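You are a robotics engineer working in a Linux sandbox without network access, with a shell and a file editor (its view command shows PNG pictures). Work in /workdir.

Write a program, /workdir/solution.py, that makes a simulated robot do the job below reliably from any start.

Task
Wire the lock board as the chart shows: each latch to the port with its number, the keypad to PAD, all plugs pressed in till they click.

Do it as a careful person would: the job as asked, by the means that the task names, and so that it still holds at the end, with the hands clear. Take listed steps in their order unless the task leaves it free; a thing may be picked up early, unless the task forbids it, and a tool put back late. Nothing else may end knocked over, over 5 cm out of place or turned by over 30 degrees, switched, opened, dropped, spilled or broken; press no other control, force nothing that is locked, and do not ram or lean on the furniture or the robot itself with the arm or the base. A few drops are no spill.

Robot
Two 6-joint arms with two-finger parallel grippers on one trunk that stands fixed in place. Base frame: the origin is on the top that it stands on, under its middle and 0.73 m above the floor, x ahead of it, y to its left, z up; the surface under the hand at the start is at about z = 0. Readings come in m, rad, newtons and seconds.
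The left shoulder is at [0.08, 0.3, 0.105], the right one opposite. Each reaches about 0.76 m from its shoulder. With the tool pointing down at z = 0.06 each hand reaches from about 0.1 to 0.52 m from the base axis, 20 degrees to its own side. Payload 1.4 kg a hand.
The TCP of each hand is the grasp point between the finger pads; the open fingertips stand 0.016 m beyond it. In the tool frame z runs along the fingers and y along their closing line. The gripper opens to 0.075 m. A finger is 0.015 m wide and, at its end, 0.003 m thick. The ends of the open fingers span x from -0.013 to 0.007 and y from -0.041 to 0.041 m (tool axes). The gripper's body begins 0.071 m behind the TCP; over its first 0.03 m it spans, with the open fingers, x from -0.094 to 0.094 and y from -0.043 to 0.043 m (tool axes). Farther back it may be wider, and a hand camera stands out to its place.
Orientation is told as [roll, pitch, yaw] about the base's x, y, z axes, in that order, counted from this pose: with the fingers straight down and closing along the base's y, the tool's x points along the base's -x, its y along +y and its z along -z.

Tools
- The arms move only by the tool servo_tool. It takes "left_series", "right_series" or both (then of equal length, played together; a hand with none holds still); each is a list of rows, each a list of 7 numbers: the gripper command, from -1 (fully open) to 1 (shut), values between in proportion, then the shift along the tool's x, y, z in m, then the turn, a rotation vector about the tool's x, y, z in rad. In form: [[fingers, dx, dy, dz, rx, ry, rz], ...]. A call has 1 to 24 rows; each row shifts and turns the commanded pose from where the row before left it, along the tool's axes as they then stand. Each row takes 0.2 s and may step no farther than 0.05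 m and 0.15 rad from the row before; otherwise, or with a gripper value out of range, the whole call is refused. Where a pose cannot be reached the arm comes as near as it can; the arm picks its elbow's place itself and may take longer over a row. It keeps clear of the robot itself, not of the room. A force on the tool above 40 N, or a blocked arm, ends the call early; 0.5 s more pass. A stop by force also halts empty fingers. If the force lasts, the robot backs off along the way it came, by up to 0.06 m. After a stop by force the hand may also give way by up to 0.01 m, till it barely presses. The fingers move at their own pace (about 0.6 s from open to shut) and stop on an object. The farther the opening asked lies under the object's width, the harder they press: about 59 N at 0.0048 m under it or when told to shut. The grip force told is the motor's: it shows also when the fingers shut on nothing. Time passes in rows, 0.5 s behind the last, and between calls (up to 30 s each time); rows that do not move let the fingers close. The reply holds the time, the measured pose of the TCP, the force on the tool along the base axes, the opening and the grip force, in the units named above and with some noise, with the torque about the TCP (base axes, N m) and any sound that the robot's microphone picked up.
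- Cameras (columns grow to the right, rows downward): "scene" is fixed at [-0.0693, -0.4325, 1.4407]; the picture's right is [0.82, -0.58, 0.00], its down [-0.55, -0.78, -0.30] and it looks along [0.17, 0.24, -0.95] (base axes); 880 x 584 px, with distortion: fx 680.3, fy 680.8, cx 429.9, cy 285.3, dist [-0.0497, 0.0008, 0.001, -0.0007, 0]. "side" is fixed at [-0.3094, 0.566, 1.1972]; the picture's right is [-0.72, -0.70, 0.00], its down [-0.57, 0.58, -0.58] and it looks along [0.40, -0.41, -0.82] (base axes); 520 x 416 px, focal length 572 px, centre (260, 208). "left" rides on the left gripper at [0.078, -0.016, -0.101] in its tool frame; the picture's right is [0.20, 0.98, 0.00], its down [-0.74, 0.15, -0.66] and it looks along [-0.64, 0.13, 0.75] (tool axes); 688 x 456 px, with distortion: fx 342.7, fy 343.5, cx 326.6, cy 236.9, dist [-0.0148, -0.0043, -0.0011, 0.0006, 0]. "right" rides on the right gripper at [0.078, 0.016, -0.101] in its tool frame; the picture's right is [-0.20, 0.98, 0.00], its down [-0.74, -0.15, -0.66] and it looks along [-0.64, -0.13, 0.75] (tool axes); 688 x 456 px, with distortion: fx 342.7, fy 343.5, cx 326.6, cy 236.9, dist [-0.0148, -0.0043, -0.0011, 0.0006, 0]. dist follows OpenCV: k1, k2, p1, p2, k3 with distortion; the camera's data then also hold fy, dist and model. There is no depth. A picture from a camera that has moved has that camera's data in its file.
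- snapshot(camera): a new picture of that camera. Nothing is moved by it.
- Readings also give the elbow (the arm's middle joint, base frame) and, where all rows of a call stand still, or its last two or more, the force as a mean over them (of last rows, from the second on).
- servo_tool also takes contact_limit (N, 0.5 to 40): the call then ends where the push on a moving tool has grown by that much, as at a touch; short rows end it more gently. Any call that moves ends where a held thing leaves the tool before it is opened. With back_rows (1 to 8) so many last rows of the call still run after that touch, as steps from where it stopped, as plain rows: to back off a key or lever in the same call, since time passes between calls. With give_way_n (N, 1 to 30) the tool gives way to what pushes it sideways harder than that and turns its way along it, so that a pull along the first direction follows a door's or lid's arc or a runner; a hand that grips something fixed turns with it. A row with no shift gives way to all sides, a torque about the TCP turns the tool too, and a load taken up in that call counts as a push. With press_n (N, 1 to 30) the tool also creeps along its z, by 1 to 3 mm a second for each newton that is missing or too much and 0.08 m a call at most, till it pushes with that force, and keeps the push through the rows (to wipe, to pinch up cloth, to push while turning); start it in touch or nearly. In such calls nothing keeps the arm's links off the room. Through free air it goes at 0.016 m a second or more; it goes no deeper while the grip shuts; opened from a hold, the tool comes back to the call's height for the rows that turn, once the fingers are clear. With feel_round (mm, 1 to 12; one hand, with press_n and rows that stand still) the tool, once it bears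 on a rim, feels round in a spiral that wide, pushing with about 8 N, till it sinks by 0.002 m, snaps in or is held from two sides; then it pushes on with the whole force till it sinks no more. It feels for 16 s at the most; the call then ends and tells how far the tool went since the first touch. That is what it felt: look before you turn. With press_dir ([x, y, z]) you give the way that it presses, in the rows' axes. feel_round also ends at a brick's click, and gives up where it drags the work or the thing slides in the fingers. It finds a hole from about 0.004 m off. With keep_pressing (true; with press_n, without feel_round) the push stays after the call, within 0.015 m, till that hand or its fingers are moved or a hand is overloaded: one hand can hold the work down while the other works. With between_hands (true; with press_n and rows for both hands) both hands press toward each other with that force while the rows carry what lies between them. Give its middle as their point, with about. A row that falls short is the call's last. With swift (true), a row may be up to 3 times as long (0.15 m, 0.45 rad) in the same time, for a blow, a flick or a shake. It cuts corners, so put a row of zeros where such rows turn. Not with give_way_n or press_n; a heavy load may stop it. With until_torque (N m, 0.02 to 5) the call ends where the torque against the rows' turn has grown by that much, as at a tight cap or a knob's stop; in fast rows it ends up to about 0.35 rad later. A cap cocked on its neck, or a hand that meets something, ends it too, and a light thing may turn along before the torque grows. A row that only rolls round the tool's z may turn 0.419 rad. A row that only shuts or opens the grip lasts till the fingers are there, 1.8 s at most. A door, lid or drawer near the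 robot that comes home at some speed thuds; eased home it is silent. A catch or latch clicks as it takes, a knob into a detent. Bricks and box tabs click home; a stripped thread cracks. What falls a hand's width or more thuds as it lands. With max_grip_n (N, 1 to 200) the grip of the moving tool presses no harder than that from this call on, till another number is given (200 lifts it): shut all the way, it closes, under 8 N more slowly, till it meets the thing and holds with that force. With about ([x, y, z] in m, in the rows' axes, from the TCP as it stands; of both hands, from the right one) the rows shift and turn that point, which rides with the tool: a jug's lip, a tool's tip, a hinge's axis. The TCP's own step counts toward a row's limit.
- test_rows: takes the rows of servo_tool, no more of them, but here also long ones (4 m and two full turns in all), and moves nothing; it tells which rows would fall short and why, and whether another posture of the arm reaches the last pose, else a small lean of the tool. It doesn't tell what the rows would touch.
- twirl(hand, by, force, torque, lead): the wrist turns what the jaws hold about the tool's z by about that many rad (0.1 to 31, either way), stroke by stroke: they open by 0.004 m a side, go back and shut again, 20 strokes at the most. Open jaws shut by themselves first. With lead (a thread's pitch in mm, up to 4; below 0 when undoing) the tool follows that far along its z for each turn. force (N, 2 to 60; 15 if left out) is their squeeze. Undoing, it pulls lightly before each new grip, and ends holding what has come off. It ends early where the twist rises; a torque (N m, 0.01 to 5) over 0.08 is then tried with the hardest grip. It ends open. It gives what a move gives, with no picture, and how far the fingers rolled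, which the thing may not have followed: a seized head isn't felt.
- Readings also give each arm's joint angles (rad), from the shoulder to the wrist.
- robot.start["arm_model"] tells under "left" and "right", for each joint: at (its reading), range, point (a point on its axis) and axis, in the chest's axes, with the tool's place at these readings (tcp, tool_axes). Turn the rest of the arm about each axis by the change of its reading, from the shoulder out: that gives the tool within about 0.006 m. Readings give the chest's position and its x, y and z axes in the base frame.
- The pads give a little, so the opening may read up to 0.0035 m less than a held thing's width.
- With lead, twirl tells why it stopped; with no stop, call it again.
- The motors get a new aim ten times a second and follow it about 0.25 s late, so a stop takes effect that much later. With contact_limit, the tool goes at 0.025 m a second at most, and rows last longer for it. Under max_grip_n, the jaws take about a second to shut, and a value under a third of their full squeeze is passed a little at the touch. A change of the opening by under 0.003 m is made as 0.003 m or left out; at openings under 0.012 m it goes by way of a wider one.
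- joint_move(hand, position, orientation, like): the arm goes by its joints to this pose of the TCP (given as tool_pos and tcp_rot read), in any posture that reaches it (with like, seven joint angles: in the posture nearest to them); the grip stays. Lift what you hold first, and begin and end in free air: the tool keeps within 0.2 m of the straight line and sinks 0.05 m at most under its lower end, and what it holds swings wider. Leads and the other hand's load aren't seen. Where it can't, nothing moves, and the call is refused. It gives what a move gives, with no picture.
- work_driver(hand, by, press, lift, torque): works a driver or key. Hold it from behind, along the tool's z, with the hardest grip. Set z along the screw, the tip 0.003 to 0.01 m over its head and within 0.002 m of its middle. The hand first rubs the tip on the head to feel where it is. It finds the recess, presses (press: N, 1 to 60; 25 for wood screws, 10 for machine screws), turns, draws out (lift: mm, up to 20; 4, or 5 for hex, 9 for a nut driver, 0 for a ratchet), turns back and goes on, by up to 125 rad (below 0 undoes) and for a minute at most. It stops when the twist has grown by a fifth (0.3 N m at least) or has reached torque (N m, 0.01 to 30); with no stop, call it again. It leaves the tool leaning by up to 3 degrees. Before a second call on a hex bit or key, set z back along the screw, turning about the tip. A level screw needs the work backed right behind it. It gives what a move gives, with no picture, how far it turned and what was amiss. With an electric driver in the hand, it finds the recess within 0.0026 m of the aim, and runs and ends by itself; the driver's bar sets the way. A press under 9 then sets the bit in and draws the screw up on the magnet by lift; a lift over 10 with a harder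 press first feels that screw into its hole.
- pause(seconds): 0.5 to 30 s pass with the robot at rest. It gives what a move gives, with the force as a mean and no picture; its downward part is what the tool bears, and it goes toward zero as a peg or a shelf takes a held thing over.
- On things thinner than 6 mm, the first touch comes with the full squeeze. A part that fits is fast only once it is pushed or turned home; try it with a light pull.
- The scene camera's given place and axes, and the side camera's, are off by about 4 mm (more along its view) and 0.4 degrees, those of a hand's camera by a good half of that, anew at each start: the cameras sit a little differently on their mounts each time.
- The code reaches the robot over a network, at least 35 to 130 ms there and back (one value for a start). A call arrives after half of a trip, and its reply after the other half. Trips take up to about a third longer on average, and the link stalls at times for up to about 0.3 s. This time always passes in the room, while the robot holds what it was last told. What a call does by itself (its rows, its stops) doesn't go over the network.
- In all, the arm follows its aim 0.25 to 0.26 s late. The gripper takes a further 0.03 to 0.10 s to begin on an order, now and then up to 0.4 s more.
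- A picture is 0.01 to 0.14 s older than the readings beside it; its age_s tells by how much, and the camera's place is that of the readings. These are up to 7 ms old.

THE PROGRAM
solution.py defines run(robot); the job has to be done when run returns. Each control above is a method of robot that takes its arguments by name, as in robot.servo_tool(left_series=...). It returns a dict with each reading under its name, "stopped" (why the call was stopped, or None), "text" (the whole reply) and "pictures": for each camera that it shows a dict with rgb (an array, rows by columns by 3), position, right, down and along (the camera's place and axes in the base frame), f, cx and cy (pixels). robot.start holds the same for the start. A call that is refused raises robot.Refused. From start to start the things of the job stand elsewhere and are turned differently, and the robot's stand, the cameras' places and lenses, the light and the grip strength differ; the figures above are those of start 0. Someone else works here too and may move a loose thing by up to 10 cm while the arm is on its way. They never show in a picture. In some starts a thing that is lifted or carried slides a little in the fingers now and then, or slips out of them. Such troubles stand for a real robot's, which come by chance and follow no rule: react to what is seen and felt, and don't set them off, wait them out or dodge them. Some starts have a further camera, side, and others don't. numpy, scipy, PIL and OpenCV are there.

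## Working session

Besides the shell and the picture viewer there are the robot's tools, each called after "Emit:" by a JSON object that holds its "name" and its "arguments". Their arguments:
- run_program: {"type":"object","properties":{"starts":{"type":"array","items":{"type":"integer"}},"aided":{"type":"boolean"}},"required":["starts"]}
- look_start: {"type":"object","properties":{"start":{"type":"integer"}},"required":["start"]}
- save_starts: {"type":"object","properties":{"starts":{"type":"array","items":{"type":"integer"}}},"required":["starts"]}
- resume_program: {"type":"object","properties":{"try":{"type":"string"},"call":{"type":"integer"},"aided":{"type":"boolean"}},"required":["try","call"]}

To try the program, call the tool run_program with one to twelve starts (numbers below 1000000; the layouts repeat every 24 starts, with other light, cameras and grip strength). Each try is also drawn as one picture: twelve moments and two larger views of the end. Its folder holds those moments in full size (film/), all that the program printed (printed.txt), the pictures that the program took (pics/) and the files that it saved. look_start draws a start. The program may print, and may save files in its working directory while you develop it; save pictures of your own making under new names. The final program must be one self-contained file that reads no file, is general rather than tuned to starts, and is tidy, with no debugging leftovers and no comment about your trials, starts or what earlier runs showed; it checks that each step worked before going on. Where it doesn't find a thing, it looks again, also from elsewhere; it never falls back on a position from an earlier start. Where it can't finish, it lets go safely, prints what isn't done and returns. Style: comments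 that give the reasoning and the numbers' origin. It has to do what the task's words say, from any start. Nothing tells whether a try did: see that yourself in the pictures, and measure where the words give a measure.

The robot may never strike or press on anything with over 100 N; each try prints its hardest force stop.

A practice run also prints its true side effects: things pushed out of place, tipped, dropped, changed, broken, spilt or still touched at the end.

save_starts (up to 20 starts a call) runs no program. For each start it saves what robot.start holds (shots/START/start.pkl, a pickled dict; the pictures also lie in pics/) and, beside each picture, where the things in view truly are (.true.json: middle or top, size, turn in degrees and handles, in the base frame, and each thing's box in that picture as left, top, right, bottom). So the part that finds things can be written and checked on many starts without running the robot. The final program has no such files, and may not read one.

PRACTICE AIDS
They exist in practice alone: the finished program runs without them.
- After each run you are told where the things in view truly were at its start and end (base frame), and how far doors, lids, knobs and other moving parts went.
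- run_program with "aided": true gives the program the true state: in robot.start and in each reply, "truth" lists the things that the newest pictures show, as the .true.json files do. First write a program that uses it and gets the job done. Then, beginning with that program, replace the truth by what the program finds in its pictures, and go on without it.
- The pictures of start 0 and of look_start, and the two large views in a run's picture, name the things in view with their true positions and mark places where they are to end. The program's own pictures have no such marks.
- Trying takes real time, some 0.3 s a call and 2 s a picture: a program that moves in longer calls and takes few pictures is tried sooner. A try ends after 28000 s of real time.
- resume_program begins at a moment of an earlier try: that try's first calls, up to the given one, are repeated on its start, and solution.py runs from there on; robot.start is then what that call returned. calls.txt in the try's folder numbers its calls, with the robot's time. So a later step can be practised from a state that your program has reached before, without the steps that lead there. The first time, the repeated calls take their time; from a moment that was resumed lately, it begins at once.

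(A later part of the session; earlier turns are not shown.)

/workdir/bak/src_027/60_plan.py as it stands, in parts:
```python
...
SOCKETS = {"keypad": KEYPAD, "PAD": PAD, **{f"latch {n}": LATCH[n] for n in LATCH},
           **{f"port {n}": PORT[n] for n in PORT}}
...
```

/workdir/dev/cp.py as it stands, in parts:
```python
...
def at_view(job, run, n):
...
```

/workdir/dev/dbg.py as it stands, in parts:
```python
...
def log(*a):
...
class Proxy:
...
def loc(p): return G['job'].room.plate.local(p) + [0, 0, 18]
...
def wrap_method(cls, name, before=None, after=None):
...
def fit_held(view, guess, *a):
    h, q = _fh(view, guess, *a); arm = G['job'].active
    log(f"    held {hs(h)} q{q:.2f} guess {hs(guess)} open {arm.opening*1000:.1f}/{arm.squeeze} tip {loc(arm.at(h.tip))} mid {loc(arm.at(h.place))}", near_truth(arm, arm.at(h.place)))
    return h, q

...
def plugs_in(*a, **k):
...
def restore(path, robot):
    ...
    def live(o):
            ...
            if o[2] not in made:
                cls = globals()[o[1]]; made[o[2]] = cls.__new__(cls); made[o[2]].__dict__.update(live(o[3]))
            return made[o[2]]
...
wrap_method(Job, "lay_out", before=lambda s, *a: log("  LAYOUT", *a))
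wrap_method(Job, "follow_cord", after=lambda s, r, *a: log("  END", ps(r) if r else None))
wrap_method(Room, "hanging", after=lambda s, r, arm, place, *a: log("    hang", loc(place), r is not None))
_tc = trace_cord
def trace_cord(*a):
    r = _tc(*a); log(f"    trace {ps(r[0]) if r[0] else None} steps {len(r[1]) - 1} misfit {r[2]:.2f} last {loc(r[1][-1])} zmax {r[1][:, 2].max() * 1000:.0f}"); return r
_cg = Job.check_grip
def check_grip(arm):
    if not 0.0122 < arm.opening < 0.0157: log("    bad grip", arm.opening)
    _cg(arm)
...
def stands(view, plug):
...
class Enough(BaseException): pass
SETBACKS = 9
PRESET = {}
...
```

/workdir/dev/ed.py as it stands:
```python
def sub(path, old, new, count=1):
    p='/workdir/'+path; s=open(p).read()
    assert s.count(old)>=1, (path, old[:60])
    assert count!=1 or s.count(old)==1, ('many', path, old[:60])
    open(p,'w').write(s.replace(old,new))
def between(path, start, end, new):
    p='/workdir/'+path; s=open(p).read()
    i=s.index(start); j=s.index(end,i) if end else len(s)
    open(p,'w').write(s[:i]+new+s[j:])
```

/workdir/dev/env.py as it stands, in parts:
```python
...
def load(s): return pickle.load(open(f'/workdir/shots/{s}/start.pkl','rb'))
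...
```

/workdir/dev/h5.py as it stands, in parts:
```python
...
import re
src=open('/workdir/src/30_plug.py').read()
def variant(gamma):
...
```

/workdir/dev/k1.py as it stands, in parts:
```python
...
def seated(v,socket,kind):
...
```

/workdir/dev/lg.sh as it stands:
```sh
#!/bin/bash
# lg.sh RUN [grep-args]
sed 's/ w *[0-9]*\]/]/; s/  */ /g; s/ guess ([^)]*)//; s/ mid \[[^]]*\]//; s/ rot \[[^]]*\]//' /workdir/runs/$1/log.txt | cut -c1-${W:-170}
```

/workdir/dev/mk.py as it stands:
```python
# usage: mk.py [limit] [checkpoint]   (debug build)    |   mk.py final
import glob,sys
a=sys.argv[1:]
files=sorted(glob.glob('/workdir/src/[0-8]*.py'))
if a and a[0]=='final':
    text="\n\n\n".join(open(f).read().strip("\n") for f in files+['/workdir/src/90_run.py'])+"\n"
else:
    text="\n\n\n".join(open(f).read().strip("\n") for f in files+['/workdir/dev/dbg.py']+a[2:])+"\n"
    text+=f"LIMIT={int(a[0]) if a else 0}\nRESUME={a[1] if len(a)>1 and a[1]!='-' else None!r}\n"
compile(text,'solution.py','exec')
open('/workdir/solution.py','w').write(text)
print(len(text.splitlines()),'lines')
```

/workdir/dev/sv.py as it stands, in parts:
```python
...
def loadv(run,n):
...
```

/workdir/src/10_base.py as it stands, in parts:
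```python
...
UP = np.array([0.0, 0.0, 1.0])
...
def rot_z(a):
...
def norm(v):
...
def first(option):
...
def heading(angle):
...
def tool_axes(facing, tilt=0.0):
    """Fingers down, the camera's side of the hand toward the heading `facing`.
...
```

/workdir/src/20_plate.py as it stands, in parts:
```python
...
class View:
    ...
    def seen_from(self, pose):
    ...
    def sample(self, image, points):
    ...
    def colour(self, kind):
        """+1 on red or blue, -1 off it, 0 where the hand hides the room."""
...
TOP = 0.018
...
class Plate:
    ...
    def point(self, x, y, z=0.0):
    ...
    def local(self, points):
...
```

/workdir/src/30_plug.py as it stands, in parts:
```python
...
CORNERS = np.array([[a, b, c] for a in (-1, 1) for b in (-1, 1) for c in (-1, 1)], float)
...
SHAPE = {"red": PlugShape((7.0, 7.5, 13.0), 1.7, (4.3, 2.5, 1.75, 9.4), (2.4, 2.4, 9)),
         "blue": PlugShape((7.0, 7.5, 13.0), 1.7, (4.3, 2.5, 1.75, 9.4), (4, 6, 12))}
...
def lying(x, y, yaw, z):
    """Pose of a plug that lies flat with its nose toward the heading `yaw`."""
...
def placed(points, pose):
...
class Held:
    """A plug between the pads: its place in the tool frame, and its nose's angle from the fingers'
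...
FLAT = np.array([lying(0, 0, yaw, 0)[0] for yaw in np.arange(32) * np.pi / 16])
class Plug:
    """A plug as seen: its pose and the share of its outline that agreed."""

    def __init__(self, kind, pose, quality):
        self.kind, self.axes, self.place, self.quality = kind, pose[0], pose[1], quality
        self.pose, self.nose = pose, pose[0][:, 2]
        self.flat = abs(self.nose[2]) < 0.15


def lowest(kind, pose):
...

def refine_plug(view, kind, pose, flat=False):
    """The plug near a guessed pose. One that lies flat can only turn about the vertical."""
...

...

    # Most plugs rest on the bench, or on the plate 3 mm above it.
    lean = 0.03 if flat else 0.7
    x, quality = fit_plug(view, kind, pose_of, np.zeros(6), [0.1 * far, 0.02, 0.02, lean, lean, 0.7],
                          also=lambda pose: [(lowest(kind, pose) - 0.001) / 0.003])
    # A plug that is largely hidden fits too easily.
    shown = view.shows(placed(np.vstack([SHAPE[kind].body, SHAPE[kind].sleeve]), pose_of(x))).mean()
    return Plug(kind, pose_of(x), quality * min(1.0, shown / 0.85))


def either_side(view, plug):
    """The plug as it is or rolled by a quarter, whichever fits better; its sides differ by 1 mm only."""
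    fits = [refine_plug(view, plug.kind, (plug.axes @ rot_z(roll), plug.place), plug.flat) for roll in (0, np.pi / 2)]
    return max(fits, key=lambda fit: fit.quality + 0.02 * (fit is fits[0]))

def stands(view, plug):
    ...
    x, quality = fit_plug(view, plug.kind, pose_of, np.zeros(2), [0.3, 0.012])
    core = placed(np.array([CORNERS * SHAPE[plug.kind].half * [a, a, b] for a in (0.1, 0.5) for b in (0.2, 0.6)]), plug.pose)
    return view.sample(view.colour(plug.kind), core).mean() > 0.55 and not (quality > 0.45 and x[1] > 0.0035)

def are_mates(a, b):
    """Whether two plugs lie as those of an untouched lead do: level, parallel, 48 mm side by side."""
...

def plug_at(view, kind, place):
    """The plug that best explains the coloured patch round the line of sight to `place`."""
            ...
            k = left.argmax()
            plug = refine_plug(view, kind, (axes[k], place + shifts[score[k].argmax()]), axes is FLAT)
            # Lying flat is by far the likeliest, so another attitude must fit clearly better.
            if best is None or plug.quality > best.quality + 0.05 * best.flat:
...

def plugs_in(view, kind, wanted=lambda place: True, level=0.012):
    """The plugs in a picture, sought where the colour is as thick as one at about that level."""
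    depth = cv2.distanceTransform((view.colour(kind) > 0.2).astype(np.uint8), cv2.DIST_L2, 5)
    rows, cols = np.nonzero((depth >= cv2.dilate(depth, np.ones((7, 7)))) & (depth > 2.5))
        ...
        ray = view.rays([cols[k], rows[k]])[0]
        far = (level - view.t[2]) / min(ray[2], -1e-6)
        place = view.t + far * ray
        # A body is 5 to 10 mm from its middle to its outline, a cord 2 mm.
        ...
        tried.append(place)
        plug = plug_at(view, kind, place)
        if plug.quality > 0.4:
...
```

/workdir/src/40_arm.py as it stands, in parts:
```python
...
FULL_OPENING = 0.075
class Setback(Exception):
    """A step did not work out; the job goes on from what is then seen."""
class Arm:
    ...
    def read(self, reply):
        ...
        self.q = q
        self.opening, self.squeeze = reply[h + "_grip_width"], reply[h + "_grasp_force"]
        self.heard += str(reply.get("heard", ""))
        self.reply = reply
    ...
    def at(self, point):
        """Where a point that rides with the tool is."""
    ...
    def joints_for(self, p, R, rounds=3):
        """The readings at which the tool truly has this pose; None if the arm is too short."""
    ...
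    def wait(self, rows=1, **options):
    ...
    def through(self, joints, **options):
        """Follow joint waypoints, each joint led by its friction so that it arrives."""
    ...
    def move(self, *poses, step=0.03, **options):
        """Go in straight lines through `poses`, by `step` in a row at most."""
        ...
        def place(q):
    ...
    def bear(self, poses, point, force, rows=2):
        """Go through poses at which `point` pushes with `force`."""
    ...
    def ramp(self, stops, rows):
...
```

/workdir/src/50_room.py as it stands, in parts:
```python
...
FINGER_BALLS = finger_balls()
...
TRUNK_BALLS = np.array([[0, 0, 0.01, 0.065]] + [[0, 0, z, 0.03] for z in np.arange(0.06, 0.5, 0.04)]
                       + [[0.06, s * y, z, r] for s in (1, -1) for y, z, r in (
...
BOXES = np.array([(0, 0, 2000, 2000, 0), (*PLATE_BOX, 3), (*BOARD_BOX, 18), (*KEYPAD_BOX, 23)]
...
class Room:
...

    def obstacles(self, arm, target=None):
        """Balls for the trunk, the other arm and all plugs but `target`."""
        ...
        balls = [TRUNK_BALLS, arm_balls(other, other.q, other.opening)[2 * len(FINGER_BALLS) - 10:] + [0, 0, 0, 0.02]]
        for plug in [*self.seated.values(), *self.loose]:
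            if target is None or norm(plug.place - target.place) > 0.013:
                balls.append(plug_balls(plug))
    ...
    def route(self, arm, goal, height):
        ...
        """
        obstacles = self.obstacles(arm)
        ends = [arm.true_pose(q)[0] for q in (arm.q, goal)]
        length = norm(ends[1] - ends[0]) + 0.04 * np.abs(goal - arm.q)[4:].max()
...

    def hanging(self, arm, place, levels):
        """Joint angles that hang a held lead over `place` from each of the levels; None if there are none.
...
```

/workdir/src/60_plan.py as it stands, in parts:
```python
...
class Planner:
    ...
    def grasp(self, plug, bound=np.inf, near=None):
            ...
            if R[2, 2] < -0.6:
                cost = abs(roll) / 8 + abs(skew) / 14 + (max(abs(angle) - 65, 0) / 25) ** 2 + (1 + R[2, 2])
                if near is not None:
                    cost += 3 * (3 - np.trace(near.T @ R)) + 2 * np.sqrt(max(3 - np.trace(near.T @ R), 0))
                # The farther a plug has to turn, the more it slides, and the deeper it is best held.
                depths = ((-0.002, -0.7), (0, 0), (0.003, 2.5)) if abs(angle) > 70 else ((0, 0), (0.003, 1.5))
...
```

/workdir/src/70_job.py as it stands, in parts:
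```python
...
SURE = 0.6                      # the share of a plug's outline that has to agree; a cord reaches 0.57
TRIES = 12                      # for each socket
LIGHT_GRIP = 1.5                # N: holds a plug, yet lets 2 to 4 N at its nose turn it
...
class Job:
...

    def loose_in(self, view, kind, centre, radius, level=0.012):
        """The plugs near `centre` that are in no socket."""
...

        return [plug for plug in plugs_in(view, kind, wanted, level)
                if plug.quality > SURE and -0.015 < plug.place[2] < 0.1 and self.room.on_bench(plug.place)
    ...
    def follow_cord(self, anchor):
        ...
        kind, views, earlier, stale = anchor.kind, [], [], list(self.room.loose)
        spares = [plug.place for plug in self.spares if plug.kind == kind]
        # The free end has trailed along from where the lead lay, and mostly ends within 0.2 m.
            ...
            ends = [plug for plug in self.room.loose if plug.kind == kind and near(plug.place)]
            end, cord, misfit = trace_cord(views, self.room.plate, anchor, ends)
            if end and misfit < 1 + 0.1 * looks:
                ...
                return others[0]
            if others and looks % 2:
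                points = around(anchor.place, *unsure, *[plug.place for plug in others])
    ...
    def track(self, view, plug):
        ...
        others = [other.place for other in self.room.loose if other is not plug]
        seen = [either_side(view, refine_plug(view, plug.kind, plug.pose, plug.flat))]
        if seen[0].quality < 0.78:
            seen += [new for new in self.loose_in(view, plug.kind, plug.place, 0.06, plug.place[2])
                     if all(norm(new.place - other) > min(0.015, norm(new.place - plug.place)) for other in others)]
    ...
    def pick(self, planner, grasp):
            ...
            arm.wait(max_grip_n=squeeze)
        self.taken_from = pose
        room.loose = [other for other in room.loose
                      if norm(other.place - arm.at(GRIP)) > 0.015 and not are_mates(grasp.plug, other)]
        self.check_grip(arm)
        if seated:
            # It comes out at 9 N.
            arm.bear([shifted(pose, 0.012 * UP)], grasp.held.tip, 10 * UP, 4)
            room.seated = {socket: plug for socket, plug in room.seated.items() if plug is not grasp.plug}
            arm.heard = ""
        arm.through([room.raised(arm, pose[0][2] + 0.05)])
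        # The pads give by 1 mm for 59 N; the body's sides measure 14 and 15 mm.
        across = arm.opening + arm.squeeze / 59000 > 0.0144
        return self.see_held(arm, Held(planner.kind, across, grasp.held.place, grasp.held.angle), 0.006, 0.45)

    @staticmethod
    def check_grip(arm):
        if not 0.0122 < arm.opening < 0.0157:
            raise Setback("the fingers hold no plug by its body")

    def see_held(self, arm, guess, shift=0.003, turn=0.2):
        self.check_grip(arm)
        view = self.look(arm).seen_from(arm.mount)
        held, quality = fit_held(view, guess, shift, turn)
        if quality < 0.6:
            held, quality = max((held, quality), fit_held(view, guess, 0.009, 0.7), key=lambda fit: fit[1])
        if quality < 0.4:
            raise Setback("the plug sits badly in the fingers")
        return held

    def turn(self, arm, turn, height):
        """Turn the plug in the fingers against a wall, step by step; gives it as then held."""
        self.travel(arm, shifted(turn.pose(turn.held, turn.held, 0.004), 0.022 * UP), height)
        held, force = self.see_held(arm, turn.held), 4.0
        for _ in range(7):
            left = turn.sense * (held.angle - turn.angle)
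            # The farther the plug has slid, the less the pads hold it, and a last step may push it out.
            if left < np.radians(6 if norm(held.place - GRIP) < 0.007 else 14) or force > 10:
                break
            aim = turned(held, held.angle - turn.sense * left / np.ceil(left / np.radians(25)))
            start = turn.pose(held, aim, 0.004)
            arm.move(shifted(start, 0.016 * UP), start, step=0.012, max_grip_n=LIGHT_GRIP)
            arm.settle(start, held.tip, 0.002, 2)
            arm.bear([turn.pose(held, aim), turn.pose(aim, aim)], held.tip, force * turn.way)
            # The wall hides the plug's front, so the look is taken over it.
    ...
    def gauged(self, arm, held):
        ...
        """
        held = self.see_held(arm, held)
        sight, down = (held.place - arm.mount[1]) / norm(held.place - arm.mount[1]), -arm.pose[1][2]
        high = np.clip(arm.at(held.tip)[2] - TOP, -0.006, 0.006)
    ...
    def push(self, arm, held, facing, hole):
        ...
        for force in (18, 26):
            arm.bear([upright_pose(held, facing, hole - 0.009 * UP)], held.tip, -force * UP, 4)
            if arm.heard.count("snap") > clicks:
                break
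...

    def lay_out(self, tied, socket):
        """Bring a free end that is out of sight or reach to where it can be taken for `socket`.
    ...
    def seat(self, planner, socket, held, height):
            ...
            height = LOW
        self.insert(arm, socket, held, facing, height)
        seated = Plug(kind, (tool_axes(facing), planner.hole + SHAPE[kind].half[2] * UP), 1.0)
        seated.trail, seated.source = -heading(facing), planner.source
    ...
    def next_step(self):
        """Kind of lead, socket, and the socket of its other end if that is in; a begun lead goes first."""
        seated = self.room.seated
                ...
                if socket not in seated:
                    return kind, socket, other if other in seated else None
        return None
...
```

```bash
cd /workdir/dev; cat > e.py <<'E'
from ed import *
P='src/30_plug.py'
sub(P,'''    """A plug as seen: its pose and the share of its outline that agreed."""

    def __init__(self, kind, pose, quality):
        self.kind, self.axes, self.place, self.quality = kind, pose[0], pose[1], quality
''','''    """A plug as seen: its pose, the share of its outline that agreed, and the level of the ground under it."""

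    def __init__(self, kind, pose, quality=1.0, ground=0.0):
        self.kind, self.axes, self.place, self.quality, self.ground = kind, pose[0], pose[1], quality, ground
''')
sub(P,'def refine_plug(view, kind, pose, flat=False):','def refine_plug(view, kind, pose, flat, ground):')
sub(P,'''    # Most plugs rest on the bench, or on the plate 3 mm above it.
''','''    # Most plugs rest on the ground; the plate adds 3 mm to the bench.
''')
sub(P,'(lowest(kind, pose) - 0.001) / 0.003','(lowest(kind, pose) - ground - 0.001) / 0.003')
sub(P,'quality * min(1.0, shown / 0.85))','quality * min(1.0, shown / 0.85), ground)')
sub(P,'''    fits = [refine_plug(view, plug.kind, (plug.axes @ rot_z(roll), plug.place), plug.flat) for roll in (0, np.pi / 2)]
''','''    fits = [refine_plug(view, plug.kind, (plug.axes @ rot_z(roll), plug.place), plug.flat, plug.ground)
            for roll in (0, np.pi / 2)]
''')
between(P,'    core = placed(np.array([CORNERS * SHAPE[plug.kind].half','def are_mates','''    core = np.array([CORNERS * SHAPE[plug.kind].half * [a, a, b] for a in (0.1, 0.5) for b in (0.2, 0.6)])
    filled = view.sample(view.colour(plug.kind), placed(core, plug.pose)).mean()
    # A cord of the other colour may cross it; then its outline has to make up for that.
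    return filled > -0.2 and x[1] < 0.0035 if quality > 0.45 else filled > 0.55


''')
sub(P,'def plug_at(view, kind, place):','def plug_at(view, kind, place, ground):')
sub(P,'axes is FLAT)\n            # Lying','axes is FLAT, ground)\n            # Lying')
sub(P,'''def plugs_in(view, kind, wanted=lambda place: True, level=0.012):
    """The plugs in a picture, sought where the colour is as thick as one at about that level."""
''','''def plugs_in(view, kind, wanted, ground_at, height):
    """The plugs in a picture, sought where the colour is as thick as one at about that height over the ground."""
''')
sub(P,'''        far = (level - view.t[2]) / min(ray[2], -1e-6)
''','''        ground = ground_at(view.t + ray * (TOP + height - view.t[2]) / min(ray[2], -1e-6))
        far = (ground + height - view.t[2]) / min(ray[2], -1e-6)
''')
sub(P,'plug = plug_at(view, kind, place)','plug = plug_at(view, kind, place, ground)')

R='src/50_room.py'
sub(R,'''    def obstacles(self, arm, target=None):''','''    def ground_at(self, place):
        """The level on which a plug there would rest: that of a box if it is well over one, else the bench's."""
        inside = np.all(np.abs(self.plate.local(place)[:2] - BOXES[:, :2]) < BOXES[:, 2:4] - 4, axis=1)
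        return TOP if BOXES[inside, 4].max(initial=0) > 10 else 0.0

    def obstacles(self, arm, target=None):''')
sub(R,'''    def hanging(self, arm, place, levels):''','''    def detour(self, start, by, goal):
        """How much longer a cord gets on seated plugs that it may catch, if its end goes to `goal` by way of `by`."""
        swept = np.float32([start, by, goal])[:, :2].copy()
        return max([norm(plug.place - start) + norm(goal - plug.place) - norm(goal - start) for plug in self.seated.values()
                    if cv2.pointPolygonTest(swept, plug.place[:2].tolist(), True) > -0.03], default=0.0)

    def hanging(self, arm, place, levels):''')

sub('src/60_plan.py','''(max(abs(angle) - 65, 0) / 25) ** 2 + (1 + R[2, 2])
''','''(max(abs(angle) - 65, 0) / 25) ** 2 + (1 + R[2, 2])
                # With its cord toward the camera a plug turns less surely, and the cord may hide it.
                cost += angle < -30
''')

J='src/70_job.py'
sub(J,'def loose_in(self, view, kind, centre, radius, level=0.012):','def loose_in(self, view, kind, centre, radius, height=0.012):')
sub(J,'plugs_in(view, kind, wanted, level)','plugs_in(view, kind, wanted, self.room.ground_at, height)')
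sub(J,'refine_plug(view, plug.kind, plug.pose, plug.flat))]','refine_plug(view, plug.kind, plug.pose, plug.flat, plug.ground))]')
sub(J,'plug.place, 0.06, plug.place[2])','plug.place, 0.06, plug.place[2] - plug.ground)')
sub(J,"spares = [plug.place for plug in self.spares if plug.kind == kind]","spares = [plug.place for plug in self.spares if plug.kind == kind and near(plug.place)]")
between(J,'            end, cord, misfit = trace_cord(','            if others and looks % 2:','''            cord, misfits = trace_cord(views, self.room.plate, anchor, ends)
            # The right end mostly misfits by 0.3 to 1, any other by far more than 1.5.
            fitting = [end for end, misfit in zip(ends, misfits) if misfit < 1.2]
            if len(fitting) == 1:
                return fitting[0]
            # Where much of the cord is hidden, the trace fails. But if the unused leads are seen to
            # lie as before, the one other plug is the end; one of those plugs may have been this lead's.
            seen = [plug for plug in ends if plug not in stale]
            others = [plug for plug in seen
                      if not among(plug.place, spares) and not any(are_mates(plug, other) for other in ends)]
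            unsure = [place for place in spares if not among(place, [plug.place for plug in seen])]
            unsure += [place for colour, place in self.spots if colour == kind and near(place)]
            if len(others) == 1 and len(unsure) <= (looks > 3):
                return others[0]
''')
between(J,'        self.taken_from = pose\n        room.loose','    def turn(self, arm, turn, height):','''        self.check_grip(arm)
        room.loose = [other for other in room.loose
                      if norm(other.place - arm.at(GRIP)) > 0.015 and not are_mates(grasp.plug, other)]
        if seated:
            self.pull_out(arm, grasp, pose)
        self.taken_from = pose
        arm.through([room.raised(arm, pose[0][2] + 0.05)])
        return self.see_held(arm, Held(planner.kind, arm.span > 0.0144, grasp.held.place, grasp.held.angle), 0.006, 0.45)

    def pull_out(self, arm, grasp, pose):
        """A plug comes out of its socket at about 9 N, and is heard to."""
        for force in (10, 15):
            arm.bear([shifted(pose, 0.012 * UP)], grasp.held.tip, force * UP, 4)
            if "pop" in arm.heard:
                arm.heard = ""
                self.room.seated = {socket: plug for socket, plug in self.room.seated.items() if plug is not grasp.plug}
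                return
        raise Setback("the plug does not come out")

    @staticmethod
    def check_grip(arm):
        """The body's sides measure 14 and 15 mm; a cord that is caught with it adds more."""
        if not 0.0132 < arm.span < 0.0156:
            raise Setback("the fingers hold no plug by its body")

    def see_held(self, arm, guess, shift=0.003, turn=0.2, standing=False):
        """The plug in the fingers. If a cord hides it, a hand that is free rises and swivels for another look."""
        for swivel in (0,) if standing else (0, 0.5):
            if swivel:
                p, R = shifted(arm.pose, 0.025 * UP)
                arm.move((p, R))
                arm.through([max((arm.joints_for(p, rot_z(by) @ R) for by in (swivel, -swivel)), key=joint_margin)])
            self.check_grip(arm)
            view = self.look(arm).seen_from(arm.mount)
            held, quality = fit_held(view, guess, shift, turn)
            if quality < 0.6:
                held, quality = max((held, quality), fit_held(view, guess, 0.009, 0.7), key=lambda fit: fit[1])
            if quality > 0.4:
                return held
        raise Setback("the plug sits badly in the fingers")

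''')
sub(J,'''        held = self.see_held(arm, held)
        sight, down''','''        held = self.see_held(arm, held, standing=True)
        sight, down''')
sub(J,'''            arm.bear([upright_pose(held, facing, hole - 0.009 * UP)], held.tip, -force * UP, 4)
''','''            # The jolt of the click may set off the stop at 40 N, which does no harm.
            with contextlib.suppress(Setback):
                arm.bear([upright_pose(held, facing, hole - 0.009 * UP)], held.tip, -force * UP, 6)
''')
between(J,'    def lay_out(self, tied, socket):','        self.insert(arm, socket, held, facing, height)','''    def end_cost(self, kind, place, hole, socket):
        """The cost of bringing a free end into `socket` that has trailed to `place` from the plug in `hole`."""
        x, y, _ = place - hole
        return self.best_of([Plug(kind, lying(*place[:2], np.arctan2(y, x), place[2] + 0.007))], socket)[0]

    def trails_badly(self, planner, socket):
        """Whether a lead from afar would leave its free end hard to take; that trails 0.15 to 0.2 m behind."""
        back = (planner.source - planner.hole) * [1, 1, 0]
        return norm(back) > 0.25 and any(
            self.end_cost(planner.kind, planner.hole * [1, 1, 0] + far * back / norm(back), planner.hole, socket) > HARD
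            for far in (0.15, 0.2))

    def laying(self, planner, socket):
        """A good place to let the free end down for `socket`, and the joint angles that do so; or None."""
        (places, clear), hole, options = self.room.open_ground(), planner.hole, []
        goal, far = self.room.plate.point(*SOCKETS[socket]), np.linalg.norm((places - hole)[:, :2], axis=1)
        # The plug comes down within about 40 mm of the aim. A cord that gets caught on its way pulls plugs out.
        worth = np.minimum(clear, 0.05) - [self.room.detour(hole + 0.013 * UP, place, goal + 0.013 * UP) / 2 for place in places]
        worth[(far < 0.11) | (far > 0.19)] = -1
        for _ in range(8):
            k = worth.argmax()
            # The lead hangs 0.27 m long: it passes over the other cords from 0.39 m and lies down from 0.25 m.
            joints = self.room.hanging(planner.arm, places[k], (0.39, 0.32, 0.25))
            if joints:
                options.append((min(self.end_cost(planner.kind, places[k], hole, socket), 20) - 150 * worth[k], places[k], joints))
            worth[np.linalg.norm(places - places[k], axis=1) < 0.05] = -1
        return min(options, key=first)[1:] if options else None

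    def lay_out(self, tied, socket):
        """For a free end that is out of sight or reach: pull the lead out of `tied`, lay it out and plug it in again."""
        _, planner, grasp = self.best_of([self.room.seated[tied]], tied)
        laying = planner and self.laying(planner, socket)
        if not laying:
            raise Setback(f"the lead in {tied} can't be laid out")
        self.seat(planner, tied, self.pick(planner, grasp), LOW, laying)

    def connect(self, kind, socket, other):
        """Put a plug into the socket: the free end of the lead in the socket `other`, or else a new lead's."""
        if other in self.room.seated:
            end = self.follow_cord(self.room.seated[other]) if self.tries[socket] % 4 else None
            cost, planner, grasp = self.best_of([end] if end else [], socket)
            # A grasp that barely fits is worth the risk only once the lead has been laid out.
            if cost > (2 * HARD if socket in self.laid_out else HARD):
                self.laid_out.add(socket)
                self.room.loose = [plug for plug in self.room.loose if plug is not end]
                self.lay_out(other, socket)
            else:
                self.seat(planner, socket, self.pick(planner, grasp), LOW)
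        else:
            planner, grasp = self.find_spare(kind, socket)
            held = self.pick(planner, grasp)
            self.spares = list(self.room.loose)
            self.seat(planner, socket, held, HIGH, self.trails_badly(planner, other) and self.laying(planner, other))

    def seat(self, planner, socket, held, height, laying=None):
        """Turn the held plug upright, lay the lead out if that is asked for, and push the plug home."""
        arm, kind = planner.arm, planner.kind
        planner.obstacles = self.room.obstacles(arm)
        for turns in itertools.count():
            _, turn, facing = planner.way(held)
            if facing is None or turn and turns == 3:
                raise Setback("the plug can't be pushed in as it is held")
            if turn is None:
                break
            held = self.turn(arm, turn, height)
            height = LOW
        if laying:
            planner.source, joints = laying
            self.go(arm, joints[0], 0.39)
            arm.wait(8)                         # till the lead stops swinging
            arm.ramp(joints[1:], [4, 4])
            facing, height = planner.insertion(held)[1], LOW
''')
sub(J,"planner.hole + SHAPE[kind].half[2] * UP), 1.0)","planner.hole + SHAPE[kind].half[2] * UP))")
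sub(J,'''        """Kind of lead, socket, and the socket of its other end if that is in; a begun lead goes first."""''','''        """Kind of lead, socket, and the socket for its other end; a begun lead goes first."""''')
sub(J,"return kind, socket, other if other in seated else None","return kind, socket, other")
sub(J,"TRIES = 12 ","HARD = 13                       # the cost from which a way to a socket is better avoided; 8 is usual\nTRIES = 12 ")
sub('src/40_arm.py','''        self.opening, self.squeeze = reply[h + "_grip_width"], reply[h + "_grasp_force"]
''','''        self.opening = reply[h + "_grip_width"]
        self.span = self.opening + reply[h + "_grasp_force"] / 59000     # the pads give by 1 mm for 59 N
''')
D='dev/dbg.py'
sub(D,"open {arm.opening*1000:.1f}/{arm.squeeze}","span {arm.span*1000:.1f}")
sub(D,'''    if not 0.0122 < arm.opening < 0.0157: log("    bad grip", arm.opening)''','''    if not 0.0132 < arm.span < 0.0156: log("    bad grip", arm.opening, arm.span)''')
between(D,'    r = _tc(*a); log(','_cg =','''    r = _tc(*a); log("    trace", *[f"{loc(a[3][k].place)} {r[1][k]:.2f};" for k in np.argsort(r[1])[:3]], f"last {loc(r[0][-1])} zmax {r[0][:, 2].max() * 1000:.0f}"); return r
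''')
sub(D,'''wrap_method(Job, "follow_cord"''','''wrap_method(Job, "laying", after=lambda s, r, *a: log("  LAYING", loc(r[0]) if r else None))
wrap_method(Arm, "settle", after=lambda s, r, pose, point, *a: log("      settled off", (s.at(point) - pose[0] - pose[1] @ point) * 1000))
wrap_method(Job, "follow_cord"''')
sub(D,"made[o[2]].__dict__.update(live(o[3]))","made[o[2]].__dict__.update({'ground': 0.0} if cls is Plug else {}, **live(o[3]))")
sub('dev/cp.py',"made[o[2]].__dict__.update(live(o[3]))","made[o[2]].__dict__.update({'ground': 0.0} if cls is Plug else {}, **live(o[3]))")
E
python3 e.py; python3 lint.py; cat turns.py | head -30; cat > t1.py <<'E'
from cp import *
# stands, ground, laying
job=restore('035_start11/cp0578.pkl'); old=restore('035_start11/cp0494.pkl'); loc=lambda p: np.round(job.room.plate.local(p)+[0,0,18])
p6=Plug('red',(tool_axes(Rd(90)),job.room.plate.point(*SOCKETS['port 6'])+0.013*UP))
for n in range(161,167):
    v=loadv('035_start11',n); print(n,stands(v,p6),stands(v,old.room.seated['keypad']),[(loc(p.place),round(p.quality,2),p.ground,p.nose.round(1)) for p in job.loose_in(v,'blue',p6.place,0.3)])
for run,cp,sock,other in (('035_start5','cp0015','keypad','PAD'),('034_start3','cp0017','keypad','PAD'),('035_start11','cp0017','keypad','PAD'),('034_start16','cp0017','keypad','PAD')):
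    f=sorted(glob.glob(f'/workdir/runs/{run}/cp*.pkl'))[1]; job=restore(f.split('runs/')[1]); pl=job.pending[0]; t=time.time()
    b=job.trails_badly(pl,other); t1=time.time(); l=job.laying(pl,other); print(run,loc(pl.source),b,l and loc(l[0]),round(t1-t,1),round(time.time()-t1,1))
job=restore('035_start11/cp0455.pkl'); _,pl,g=job.best_of([job.room.seated['latch 6']],'latch 6'); print(loc(job.laying(pl,'port 6')[0]))
E
python3 t1.py
```

```text
import re,glob
from env import *
def overlap(x,z,a):
    a=np.radians(a); n=np.array([np.sin(a),np.cos(a)]); m=np.array([np.cos(a),-np.sin(a)])
    body=np.array([[x,z]+i*13*n+j*7*m for i,j in ((1,1),(1,-1),(-1,-1),(-1,1))],np.float32)
    f=np.array([[-5.5,14.2],[6.4,14.2],[6.7,-12.9],[-29.4,-12.9]],np.float32)
    return cv2.intersectConvexConvex(body,f)[0]
for f in sorted(glob.glob('/workdir/runs/'+sys.argv[1]+'*/log.txt')):
    cur=None
    for l in open(f):
        m=re.search(r'TURN \(x(\S+) y\S+ z(\S+) a(-?\d+)( n)?\) -> (-?\d+).*tilts \[ *(\S+) ',l)
        if m:
            if cur: print(cur,'AGAIN')
            cur=f"{f[14:-8]:12s}{l[1:5]} t{float(m[6]):4.0f}{m[4] or '  '}"; continue
        if cur is None: continue
        m=re.search(r'held \(x(\S+) y\S+ z(\S+) a(-?\d+)( n)?\) q(\S+)',l)
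        if m: cur+=f" ({float(m[1]):.0f},{float(m[2]):.0f},{m[3]}|{overlap(float(m[1]),float(m[2]),int(m[3])):.0f})"
        if 'INSERT' in l: print(cur); cur=None
        elif 'RECOVER' in l: print(cur,'LOST' if 'left the tool' in l else 'FAIL'); cur=None
161 True False [(array([-149., -110.,   27.]), np.float64(0.72), 0.018, array([-0.5,  0.8, -0. ]))]
162 False False [(array([-149.,  -97.,   38.]), np.float64(0.6), 0.018, array([-0.8,  0.1, -0.6]))]
163 True False [(array([-157.,  -95.,   37.]), np.float64(0.92), 0.018, array([-0.8,  0.1, -0.6])), (array([-138., -104.,   25.]), np.float64(0.82), 0.0, array([-0.7, -0. , -0.7]))]
164 False False [(array([-149.,  -99.,   32.]), np.float64(0.8), 0.0, array([-0.8,  0.1, -0.6]))]
165 False False [(array([-147.,  -96.,   39.]), np.float64(0.64), 0.018, array([-0.8,  0.1, -0.6]))]
166 True False [(array([-149., -100.,   30.]), np.float64(0.66), 0.018, array([-0.9,  0.4,  0.1]))]
035_start5 [-282. -450.    8.] False [-160.   50.    2.] 1.7 5.7
034_start3 [-259. -416.    9.] False [-160.   50.    2.] 1.6 5.5
035_start11 [-312. -370.    9.] False [-260.   30.    2.] 2.0 7.2
034_start16 [-279. -486.    9.] False [-260.  -30.    2.] 3.2 8.7
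[ -80. -290.    2.]
```

```bash
cd /workdir/dev; cat > t1.py <<'E'
from cp import *
for run,cp,vs in (('035_start5','cp0049',(14,15)),('034_start3','cp0043',(0,)),('035_start11','cp0044',(0,))):
    c=[c for c in pickle.load(open('cases.pkl','rb')) if c['run']==run][0]
    job=restore(f"{run}/cp{c['cp']:04d}.pkl"); loc=lambda p: np.round(job.room.plate.local(p)+[0,0,18]); anchor=job.room.seated['keypad']
    for n in c['views'][:2]:
        a,v=at_view(job,run,n); job.remember(v,'blue',anchor.place,0.36); job.active=a
    end=min([p for p in job.room.loose if p.kind=='blue'],key=lambda p:norm(p.place-anchor.place))
    c1=job.best_of([end],'PAD')[0]; a.q=job.room.rest(a); c2,pl,g=job.best_of([end],'PAD')
    print(run,a.hand,loc(end.place),end.nose.round(2),c1,c2,pl and (pl.arm.hand,D(g.held.angle)))
    hole=anchor.place*[1,1,0]
    for hd in (-135,-120,-105,-90,-75):
        print('   ',hd,[round(job.end_cost('blue',hole+far*heading(Rd(hd)),hole,'PAD'),1) for far in (0.14,0.17,0.2,0.23)])
E
python3 t1.py
```

```text
035_start5 right [-193. -261.    8.] [-0.63 -0.78 -0.  ] inf 8.939580051498247 ('left', np.float64(75.0))
    -135 [np.float64(9.1), np.float64(9.5), np.float64(10.1), np.float64(12.6)]
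    -120 [np.float64(9.6), np.float64(10.3), np.float64(11.5), np.float64(12.1)]
    -105 [np.float64(10.8), inf, np.float64(11.6), np.float64(11.9)]
    -90 [np.float64(11.1), np.float64(12.3), np.float64(11.4), np.float64(11.7)]
    -75 [np.float64(12.3), np.float64(10.8), np.float64(11.2), np.float64(11.5)]
034_start3 right [-130. -237.   16.] [-0.35 -0.88 -0.31] inf 8.583970098637316 ('left', np.float64(55.0))
    -135 [np.float64(9.1), np.float64(9.5), np.float64(10.1), np.float64(13.6)]
    -120 [np.float64(9.6), np.float64(10.4), np.float64(11.6), np.float64(12.1)]
    -105 [np.float64(10.8), np.float64(11.3), np.float64(11.6), np.float64(11.9)]
    -90 [np.float64(11.1), np.float64(11.1), np.float64(11.4), np.float64(11.7)]
    -75 [np.float64(12.4), np.float64(10.9), np.float64(11.2), np.float64(11.5)]
035_start11 left [-204. -314.   12.] [-0.26 -0.96 -0.11] 21.346487719147973 12.521252021913238 ('right', np.float64(65.0))
    -135 [np.float64(13.6), inf, inf, inf]
    -120 [np.float64(9.6), np.float64(10.1), np.float64(14.4), np.float64(15.5)]
    -105 [np.float64(9.3), np.float64(9.7), np.float64(11.5), inf]
    -90 [np.float64(9.1), np.float64(9.4), np.float64(9.7), np.float64(10.1)]
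    -75 [np.float64(10.3), np.float64(9.3), np.float64(9.7), np.float64(10.5)]
```

```bash
cd /workdir/dev; cat > e.py <<'E'
from ed import *
R='src/50_room.py'
between(R,'    def obstacles(self, arm, target=None):','        for plug in [*self.seated.values(), *self.loose]:\n            if target','''    def obstacles(self, arm, target=None, now=False):
        """Balls for the trunk, all plugs but `target`, and the other arm: as it is now, or parked."""
        other = self.arms["left" if arm.hand == "right" else "right"]
        limb = arm_balls(other, other.q if now else self.rest(other), FULL_OPENING)[2 * len(FINGER_BALLS) - 10:]
        balls = [TRUNK_BALLS, limb + [0, 0, 0, 0.02]]
''')
sub(R,'''        obstacles = self.obstacles(arm)
        ends = [''','''        obstacles = self.obstacles(arm, now=True)
        ends = [''')
sub('dev/dbg.py','SETBACKS = 9','SETBACKS = 12')
E
python3 e.py; python3 lint.py; python3 mk.py 0
```

```text
2267 lines
```

Emit:
{"name": "run_program", "arguments": {"starts": [24,42]}}

```text
start 24: the program ran to its end; ended at 1143 s after 843 calls; force stops 2, the hardest at 40 N; side effects: none; picture: runs/036_start24/film.png
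truly, at the start (base frame, m): red lead middle [0.175, 0.276, 0.003]; red plug middle [0.132, 0.189, 0.007], turned -13.0 degrees; red plug middle [0.179, 0.179, 0.007], turned -13.0 degrees; red lead middle [0.272, -0.47, 0.004]; red plug middle [0.254, -0.377, 0.007], turned -152.0 degrees; red plug middle [0.209, -0.394, 0.007], turned -154.0 degrees; red lead middle [0.336, 0.357, 0.003]; red plug middle [0.286, 0.274, 0.007], turned -17.0 degrees; red plug middle [0.332, 0.26, 0.007], turned -17.0 degrees; red lead middle [0.321, -0.431, 0.003]; red plug middle [0.343, -0.338, 0.007], turned 178.0 degrees; red plug middle [0.297, -0.337, 0.007], turned -172.0 degrees; red lead middle [0.525, 0.354, 0.003]; red plug middle [0.461, 0.281, 0.007], turned -27.0 degrees; red plug middle [0.504, 0.259, 0.007], turned -27.0 degrees; red lead middle [0.418, -0.45, 0.003]
truly, at the end (base frame, m): red lead middle [0.419, 0.027, 0.049]; red plug middle [0.366, -0.017, 0.031], turned 180.0 degrees; red plug middle [0.39, 0.104, 0.032], turned 179.0 degrees; red lead middle [0.356, -0.131, 0.049]; red plug middle [0.31, -0.195, 0.031], turned -120.0 degrees; red plug middle [0.366, -0.073, 0.031], turned -16.0 degrees; red lead middle [0.489, 0.041, 0.098]; red plug middle [0.45, -0.017, 0.031], turned -90.0 degrees; red plug middle [0.47, 0.105, 0.031], turned -75.0 degrees; red lead middle [0.444, -0.148, 0.096]; red plug middle [0.39, -0.195, 0.031], turned -135.0 degrees; red plug middle [0.45, -0.073, 0.031], turned -104.0 degrees; red lead middle [0.377, 0.017, 0.051]; red plug middle [0.408, -0.073, 0.032], turned 85.0 degrees; red plug middle [0.31, 0.104, 0.032], turned -79.0 degrees; red lead middle [0.466, -0.1, 0.069]
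Setback: the right arm was stopped: stopped in row 4 (right hand): the held thing left the tool; the commanded pose is now the measured one
Setback: the right arm was stopped: stopped in row 4 (right hand): the held thing left the tool; the commanded pose is now the measured one
Setback: the left arm was stopped: stopped in row 4 (left hand): the held thing left the tool; the commanded pose is now the measured one
Setback: the plug sits badly in the fingers
seated 14 t 1143.3 wall 2156

start 42: the program ran to its end; ended at 6 s after 3 calls; force stops 0; side effects: none; picture: runs/036_start42/film.png
truly, at the start (base frame, m): red lead middle [0.189, 0.42, 0.003]; red plug middle [0.157, 0.328, 0.007], turned -5.0 degrees; red plug middle [0.205, 0.324, 0.007], turned -5.0 degrees; red lead middle [0.241, -0.344, 0.004]; red plug middle [0.238, -0.247, 0.007], turned -165.0 degrees; red plug middle [0.192, -0.26, 0.007], turned -164.0 degrees; red lead middle [0.337, 0.422, 0.003]; red plug middle [0.302, 0.332, 0.007], turned -7.0 degrees; red plug middle [0.35, 0.326, 0.007], turned -7.0 degrees; red lead middle [0.33, -0.321, 0.003]; red plug middle [0.354, -0.228, 0.007], turned 180.0 degrees; red plug middle [0.306, -0.228, 0.007], turned 180.0 degrees; red lead middle [0.409, 0.471, 0.003]; red plug middle [0.412, 0.375, 0.007], turned 16.0 degrees; red plug middle [0.458, 0.388, 0.007], turned 16.0 degrees; red lead middle [0.398, -0.351, 0.003]
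truly, at the end (base frame, m): red lead middle [0.189, 0.42, 0.003]; red plug middle [0.157, 0.328, 0.007], turned -5.0 degrees; red plug middle [0.205, 0.324, 0.007], turned -5.0 degrees; red lead middle [0.241, -0.344, 0.004]; red plug middle [0.238, -0.247, 0.007], turned -165.0 degrees; red plug middle [0.192, -0.26, 0.007], turned -164.0 degrees; red lead middle [0.337, 0.422, 0.003]; red plug middle [0.302, 0.332, 0.007], turned -7.0 degrees; red plug middle [0.35, 0.326, 0.007], turned -7.0 degrees; red lead middle [0.33, -0.321, 0.003]; red plug middle [0.354, -0.228, 0.007], turned 180.0 degrees; red plug middle [0.306, -0.228, 0.007], turned 180.0 degrees; red lead middle [0.409, 0.471, 0.003]; red plug middle [0.412, 0.375, 0.007], turned 16.0 degrees; red plug middle [0.458, 0.388, 0.007], turned 16.0 degrees; red lead middle [0.398, -0.351, 0.003]
k)
  File "solution.py", line 1556, in prepare
    raise Setback("the lock board is not in sight")
<run_path>.Setback: the lock board is not in sight

seated 0 t 5.4 wall 7
```

```bash
cd /workdir; cat runs/036_start42/log.txt | head; ls runs/036_start42/pics; sed -n 205,305p src/20_plate.py; W=170 dev/lg.sh 036_start24 | grep "CONNECT\|RECOVER\|!! .*stopped s\|pop\|LAY" | cut -c1-110
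```

```text
[   0    0.0 w   1]   plate score 0.36
[   3    5.4 w   7]   plate score 0.20
[   3    5.4 w   7] Traceback (most recent call last):
  File "solution.py", line 2257, in run
    if not RESUME: job.prepare()
                   ~~~~~~~~~~~^^
  File "solution.py", line 2128, in new
    r = old(self, *a, **k)
  File "solution.py", line 1556, in prepare
    raise Setback("the lock board is not in sight")
000_left.json
000_left.png
000_right.json
000_right.png
000_scene.json
000_scene.png
000_side.json
000_side.png
004_scene.json
004_scene.png
        disc(x, y, 3.1, black)
        letter(str(n), x + raised, 54 * np.sign(y) + 0.27, 20)
        marks += [(x, y, 7, 7), (x, 54 * np.sign(y), 13, 11)]
        x, y = LATCH[n]
        box(*LATCH_BOX[n], (175,) * 3)
        disc(x, y, 3.1, black)
        box(x, 184 * np.sign(y), 14.7, 11.7, (40, 95, 108))
        letter(str(n), x + raised, 184 * np.sign(y) + 0.2, 24.6)
        marks += [(x, y, 7, 7), (x, 184 * np.sign(y), 17.5, 14.5)]
    for x, y in (PAD, KEYPAD):
        box(x, y, 7.2, 5.3, (150,) * 3)
        box(x, y, 6.4, 4.5, black)
        marks.append((x, y, 10.5, 8.5))
    for name, y in zip("PAD", (-25.2, -34.6, -46.6)):
        letter(name, -82, y, 11.5)
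    marks.append((-82, -36, 9, 19))
    for n, name in enumerate("1234567890"):
        x, y = -153.2 - 21.8 * (n // 5), -120.8 - 14.48 * (n % 5)
        box(x, y - 0.3, 8.4, 6.1, (75,) * 3)
        letter(name, x, y, 9.4 if n < 6 else 10)
        marks.append((x, y, 9.5, 7))
    return cv2.resize(image, None, fx=1 / 3, fy=1 / 3, interpolation=cv2.INTER_AREA), marks


PLATE_MAP, MARKS = draw_plate()
MARK_MAP = cv2.GaussianBlur(PLATE_MAP[..., 1].astype(np.float32), (0, 0), 1.0)


class Plate:
    """Where the plate stands in the base frame."""

    def __init__(self, x, y, yaw):
        self.origin, self.yaw, self.R = np.array([x, y, TOP]), yaw, rot_z(yaw)

    def point(self, x, y, z=0.0):
        return self.origin + np.stack(np.broadcast_arrays(x, y, z), -1) @ self.R.T / 1000

    def local(self, points):
        return (points - self.origin) @ self.R * 1000

    def marks_in(self, view, reach):
        """The landmarks found within `reach` mm of where they are expected: points and pixels."""
        grey = view.rgb[..., 1].astype(np.float32)
        leads = np.maximum(view.colour("red"), view.colour("blue")) > 0.2
        free = view.free * (1 - cv2.dilate(leads.astype(np.float32), np.ones((5, 5))))
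        points, pixels = [], []
        for x, y, a, b in MARKS:
            if not view.shows(self.point(x, y))[0]:
                continue
            i, j, a, b, n = (round(v / MAP_STEP) for v in (MAP_X - x, MAP_Y - y, a, b, reach))
            rows, cols = np.mgrid[i - a - n:i + a + n + 1, j - b - n:j + b + n + 1]
            grid = self.point(MAP_X - rows * MAP_STEP, MAP_Y - cols * MAP_STEP)
            mask = (view.sample(free, grid) > 0.99).astype(np.float32)
            di, dj, score = peak(masked_match(view.sample(grey, grid), mask,
                                              MARK_MAP[i - a:i + a + 1, j - b:j + b + 1], 4.0))
            if score > 0.7:
                points.append(self.point(x, y))
                pixels.append(view.project(self.point(x - (di - n) * MAP_STEP, y - (dj - n) * MAP_STEP)))
        return np.reshape(points, (-1, 3)), np.reshape(pixels, (-1, 2))


def plate_pattern(rgb):
    """Greenness and lightness against the surroundings; both bear shade and exposure."""
    level = np.log(rgb.astype(np.float32) + 12)
    pattern = np.dstack([1.5 * np.maximum(level[..., 1] - level[..., 0] - 0.1, 0), level.mean(2)])
    return pattern - cv2.GaussianBlur(pattern, (0, 0), 6)


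def search_plate(views, centre, reach, turns):
    """The best match of the whole plate within `reach` (x, y) of `centre`, and its score."""
    step = 2.0
    small = cv2.resize(PLATE_MAP, None, fx=MAP_STEP / step, fy=MAP_STEP / step, interpolation=cv2.INTER_AREA)
    template = plate_pattern(small)
    n, m = (round(r * 1000 / step) for r in reach)
    rows, cols = np.mgrid[-n:small.shape[0] + n, -m:small.shape[1] + m]
    edge = (step - MAP_STEP) / 2
    best = None, -1.0
    for yaw in turns:
        guess = Plate(centre[0], centre[1], yaw)
        grid = guess.point(MAP_X - edge - rows * step, MAP_Y - edge - cols * step)
        score = 0
        for view in views:
            seen = cv2.erode((view.sample(view.free, grid) > 0.99).astype(np.float32), np.ones((5, 5)))
            pattern = plate_pattern(view.sample(cv2.GaussianBlur(view.balanced(), (0, 0), 0.8), grid))
            score = score + cv2.matchTemplate(pattern * seen[..., None], template, cv2.TM_CCORR_NORMED)
        i, j, top = peak(score / len(views))
        if top > best[1]:
            best = Plate(*guess.point((n - i) * step, (m - j) * step)[:2], yaw), top
    return best


def find_plate(pictures):
    """The plate anywhere before the robot, and its score: from above, or else from the side."""
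    best = None, -1.0
    for camera in ("scene", "side"):
        if camera in pictures and best[1] < PLATE_MATCH:
            found = search_plate([View(pictures[camera])], (0.4, 0.05), (0.15, 0.35), np.radians(np.arange(-12, 13, 2)))
            best = max(best, found, key=lambda match: match[1])
    return best


[ 3 5.1] === CONNECT blue keypad PAD
[ 47 73.1] === CONNECT blue PAD keypad
[ 96 153.6] === CONNECT red latch 2 port 2
[ 140 212.0] !! servo_tool heard snap stopped stopped in row 6 (right hand): the force on the tool passed its 
[ 145 217.2] === CONNECT red port 2 latch 2
[ 189 279.9] === CONNECT red latch 4 port 4
[ 224 327.3] === CONNECT red port 4 latch 4
[ 273 391.0] === CONNECT red latch 6 port 6
[ 310 441.9] === CONNECT red port 6 latch 6
[ 340 486.4] !! servo_tool heard None stopped stopped in row 4 (right hand): the held thing left the tool; the
[ 341 487.2] RECOVER <run_path>.Setback: the right arm was stopped: stopped in row 4 (right hand): the held th
[ 344 490.5] === CONNECT red port 6 latch 6
[ 373 528.9] !! servo_tool heard None stopped stopped in row 4 (right hand): the held thing left the tool; the
[ 374 529.7] RECOVER <run_path>.Setback: the right arm was stopped: stopped in row 4 (right hand): the held th
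[ 377 533.3] === CONNECT red port 6 latch 6
[ 426 599.7] !! servo_tool heard snap stopped stopped in row 6 (right hand): the force on the tool passed its 
[ 431 604.9] === CONNECT red latch 1 port 1
[ 482 679.9] === CONNECT red port 1 latch 1
[ 538 750.1] === CONNECT red latch 3 port 3
[ 574 801.3] === CONNECT red port 3 latch 3
[ 634 876.8] === CONNECT red latch 5 port 5
[ 677 933.0] === CONNECT red port 5 latch 5
[ 730 996.8] !! servo_tool heard None stopped stopped in row 4 (left hand): the held thing left the tool; the 
[ 731 997.5] RECOVER <run_path>.Setback: the left arm was stopped: stopped in row 4 (left hand): the held thin
[ 734 1001.0] === CONNECT red port 5 latch 5
[ 775 1050.2] RECOVER <run_path>.Setback: the plug sits badly in the fingers
[ 781 1058.6] === CONNECT red port 5 latch 5
```

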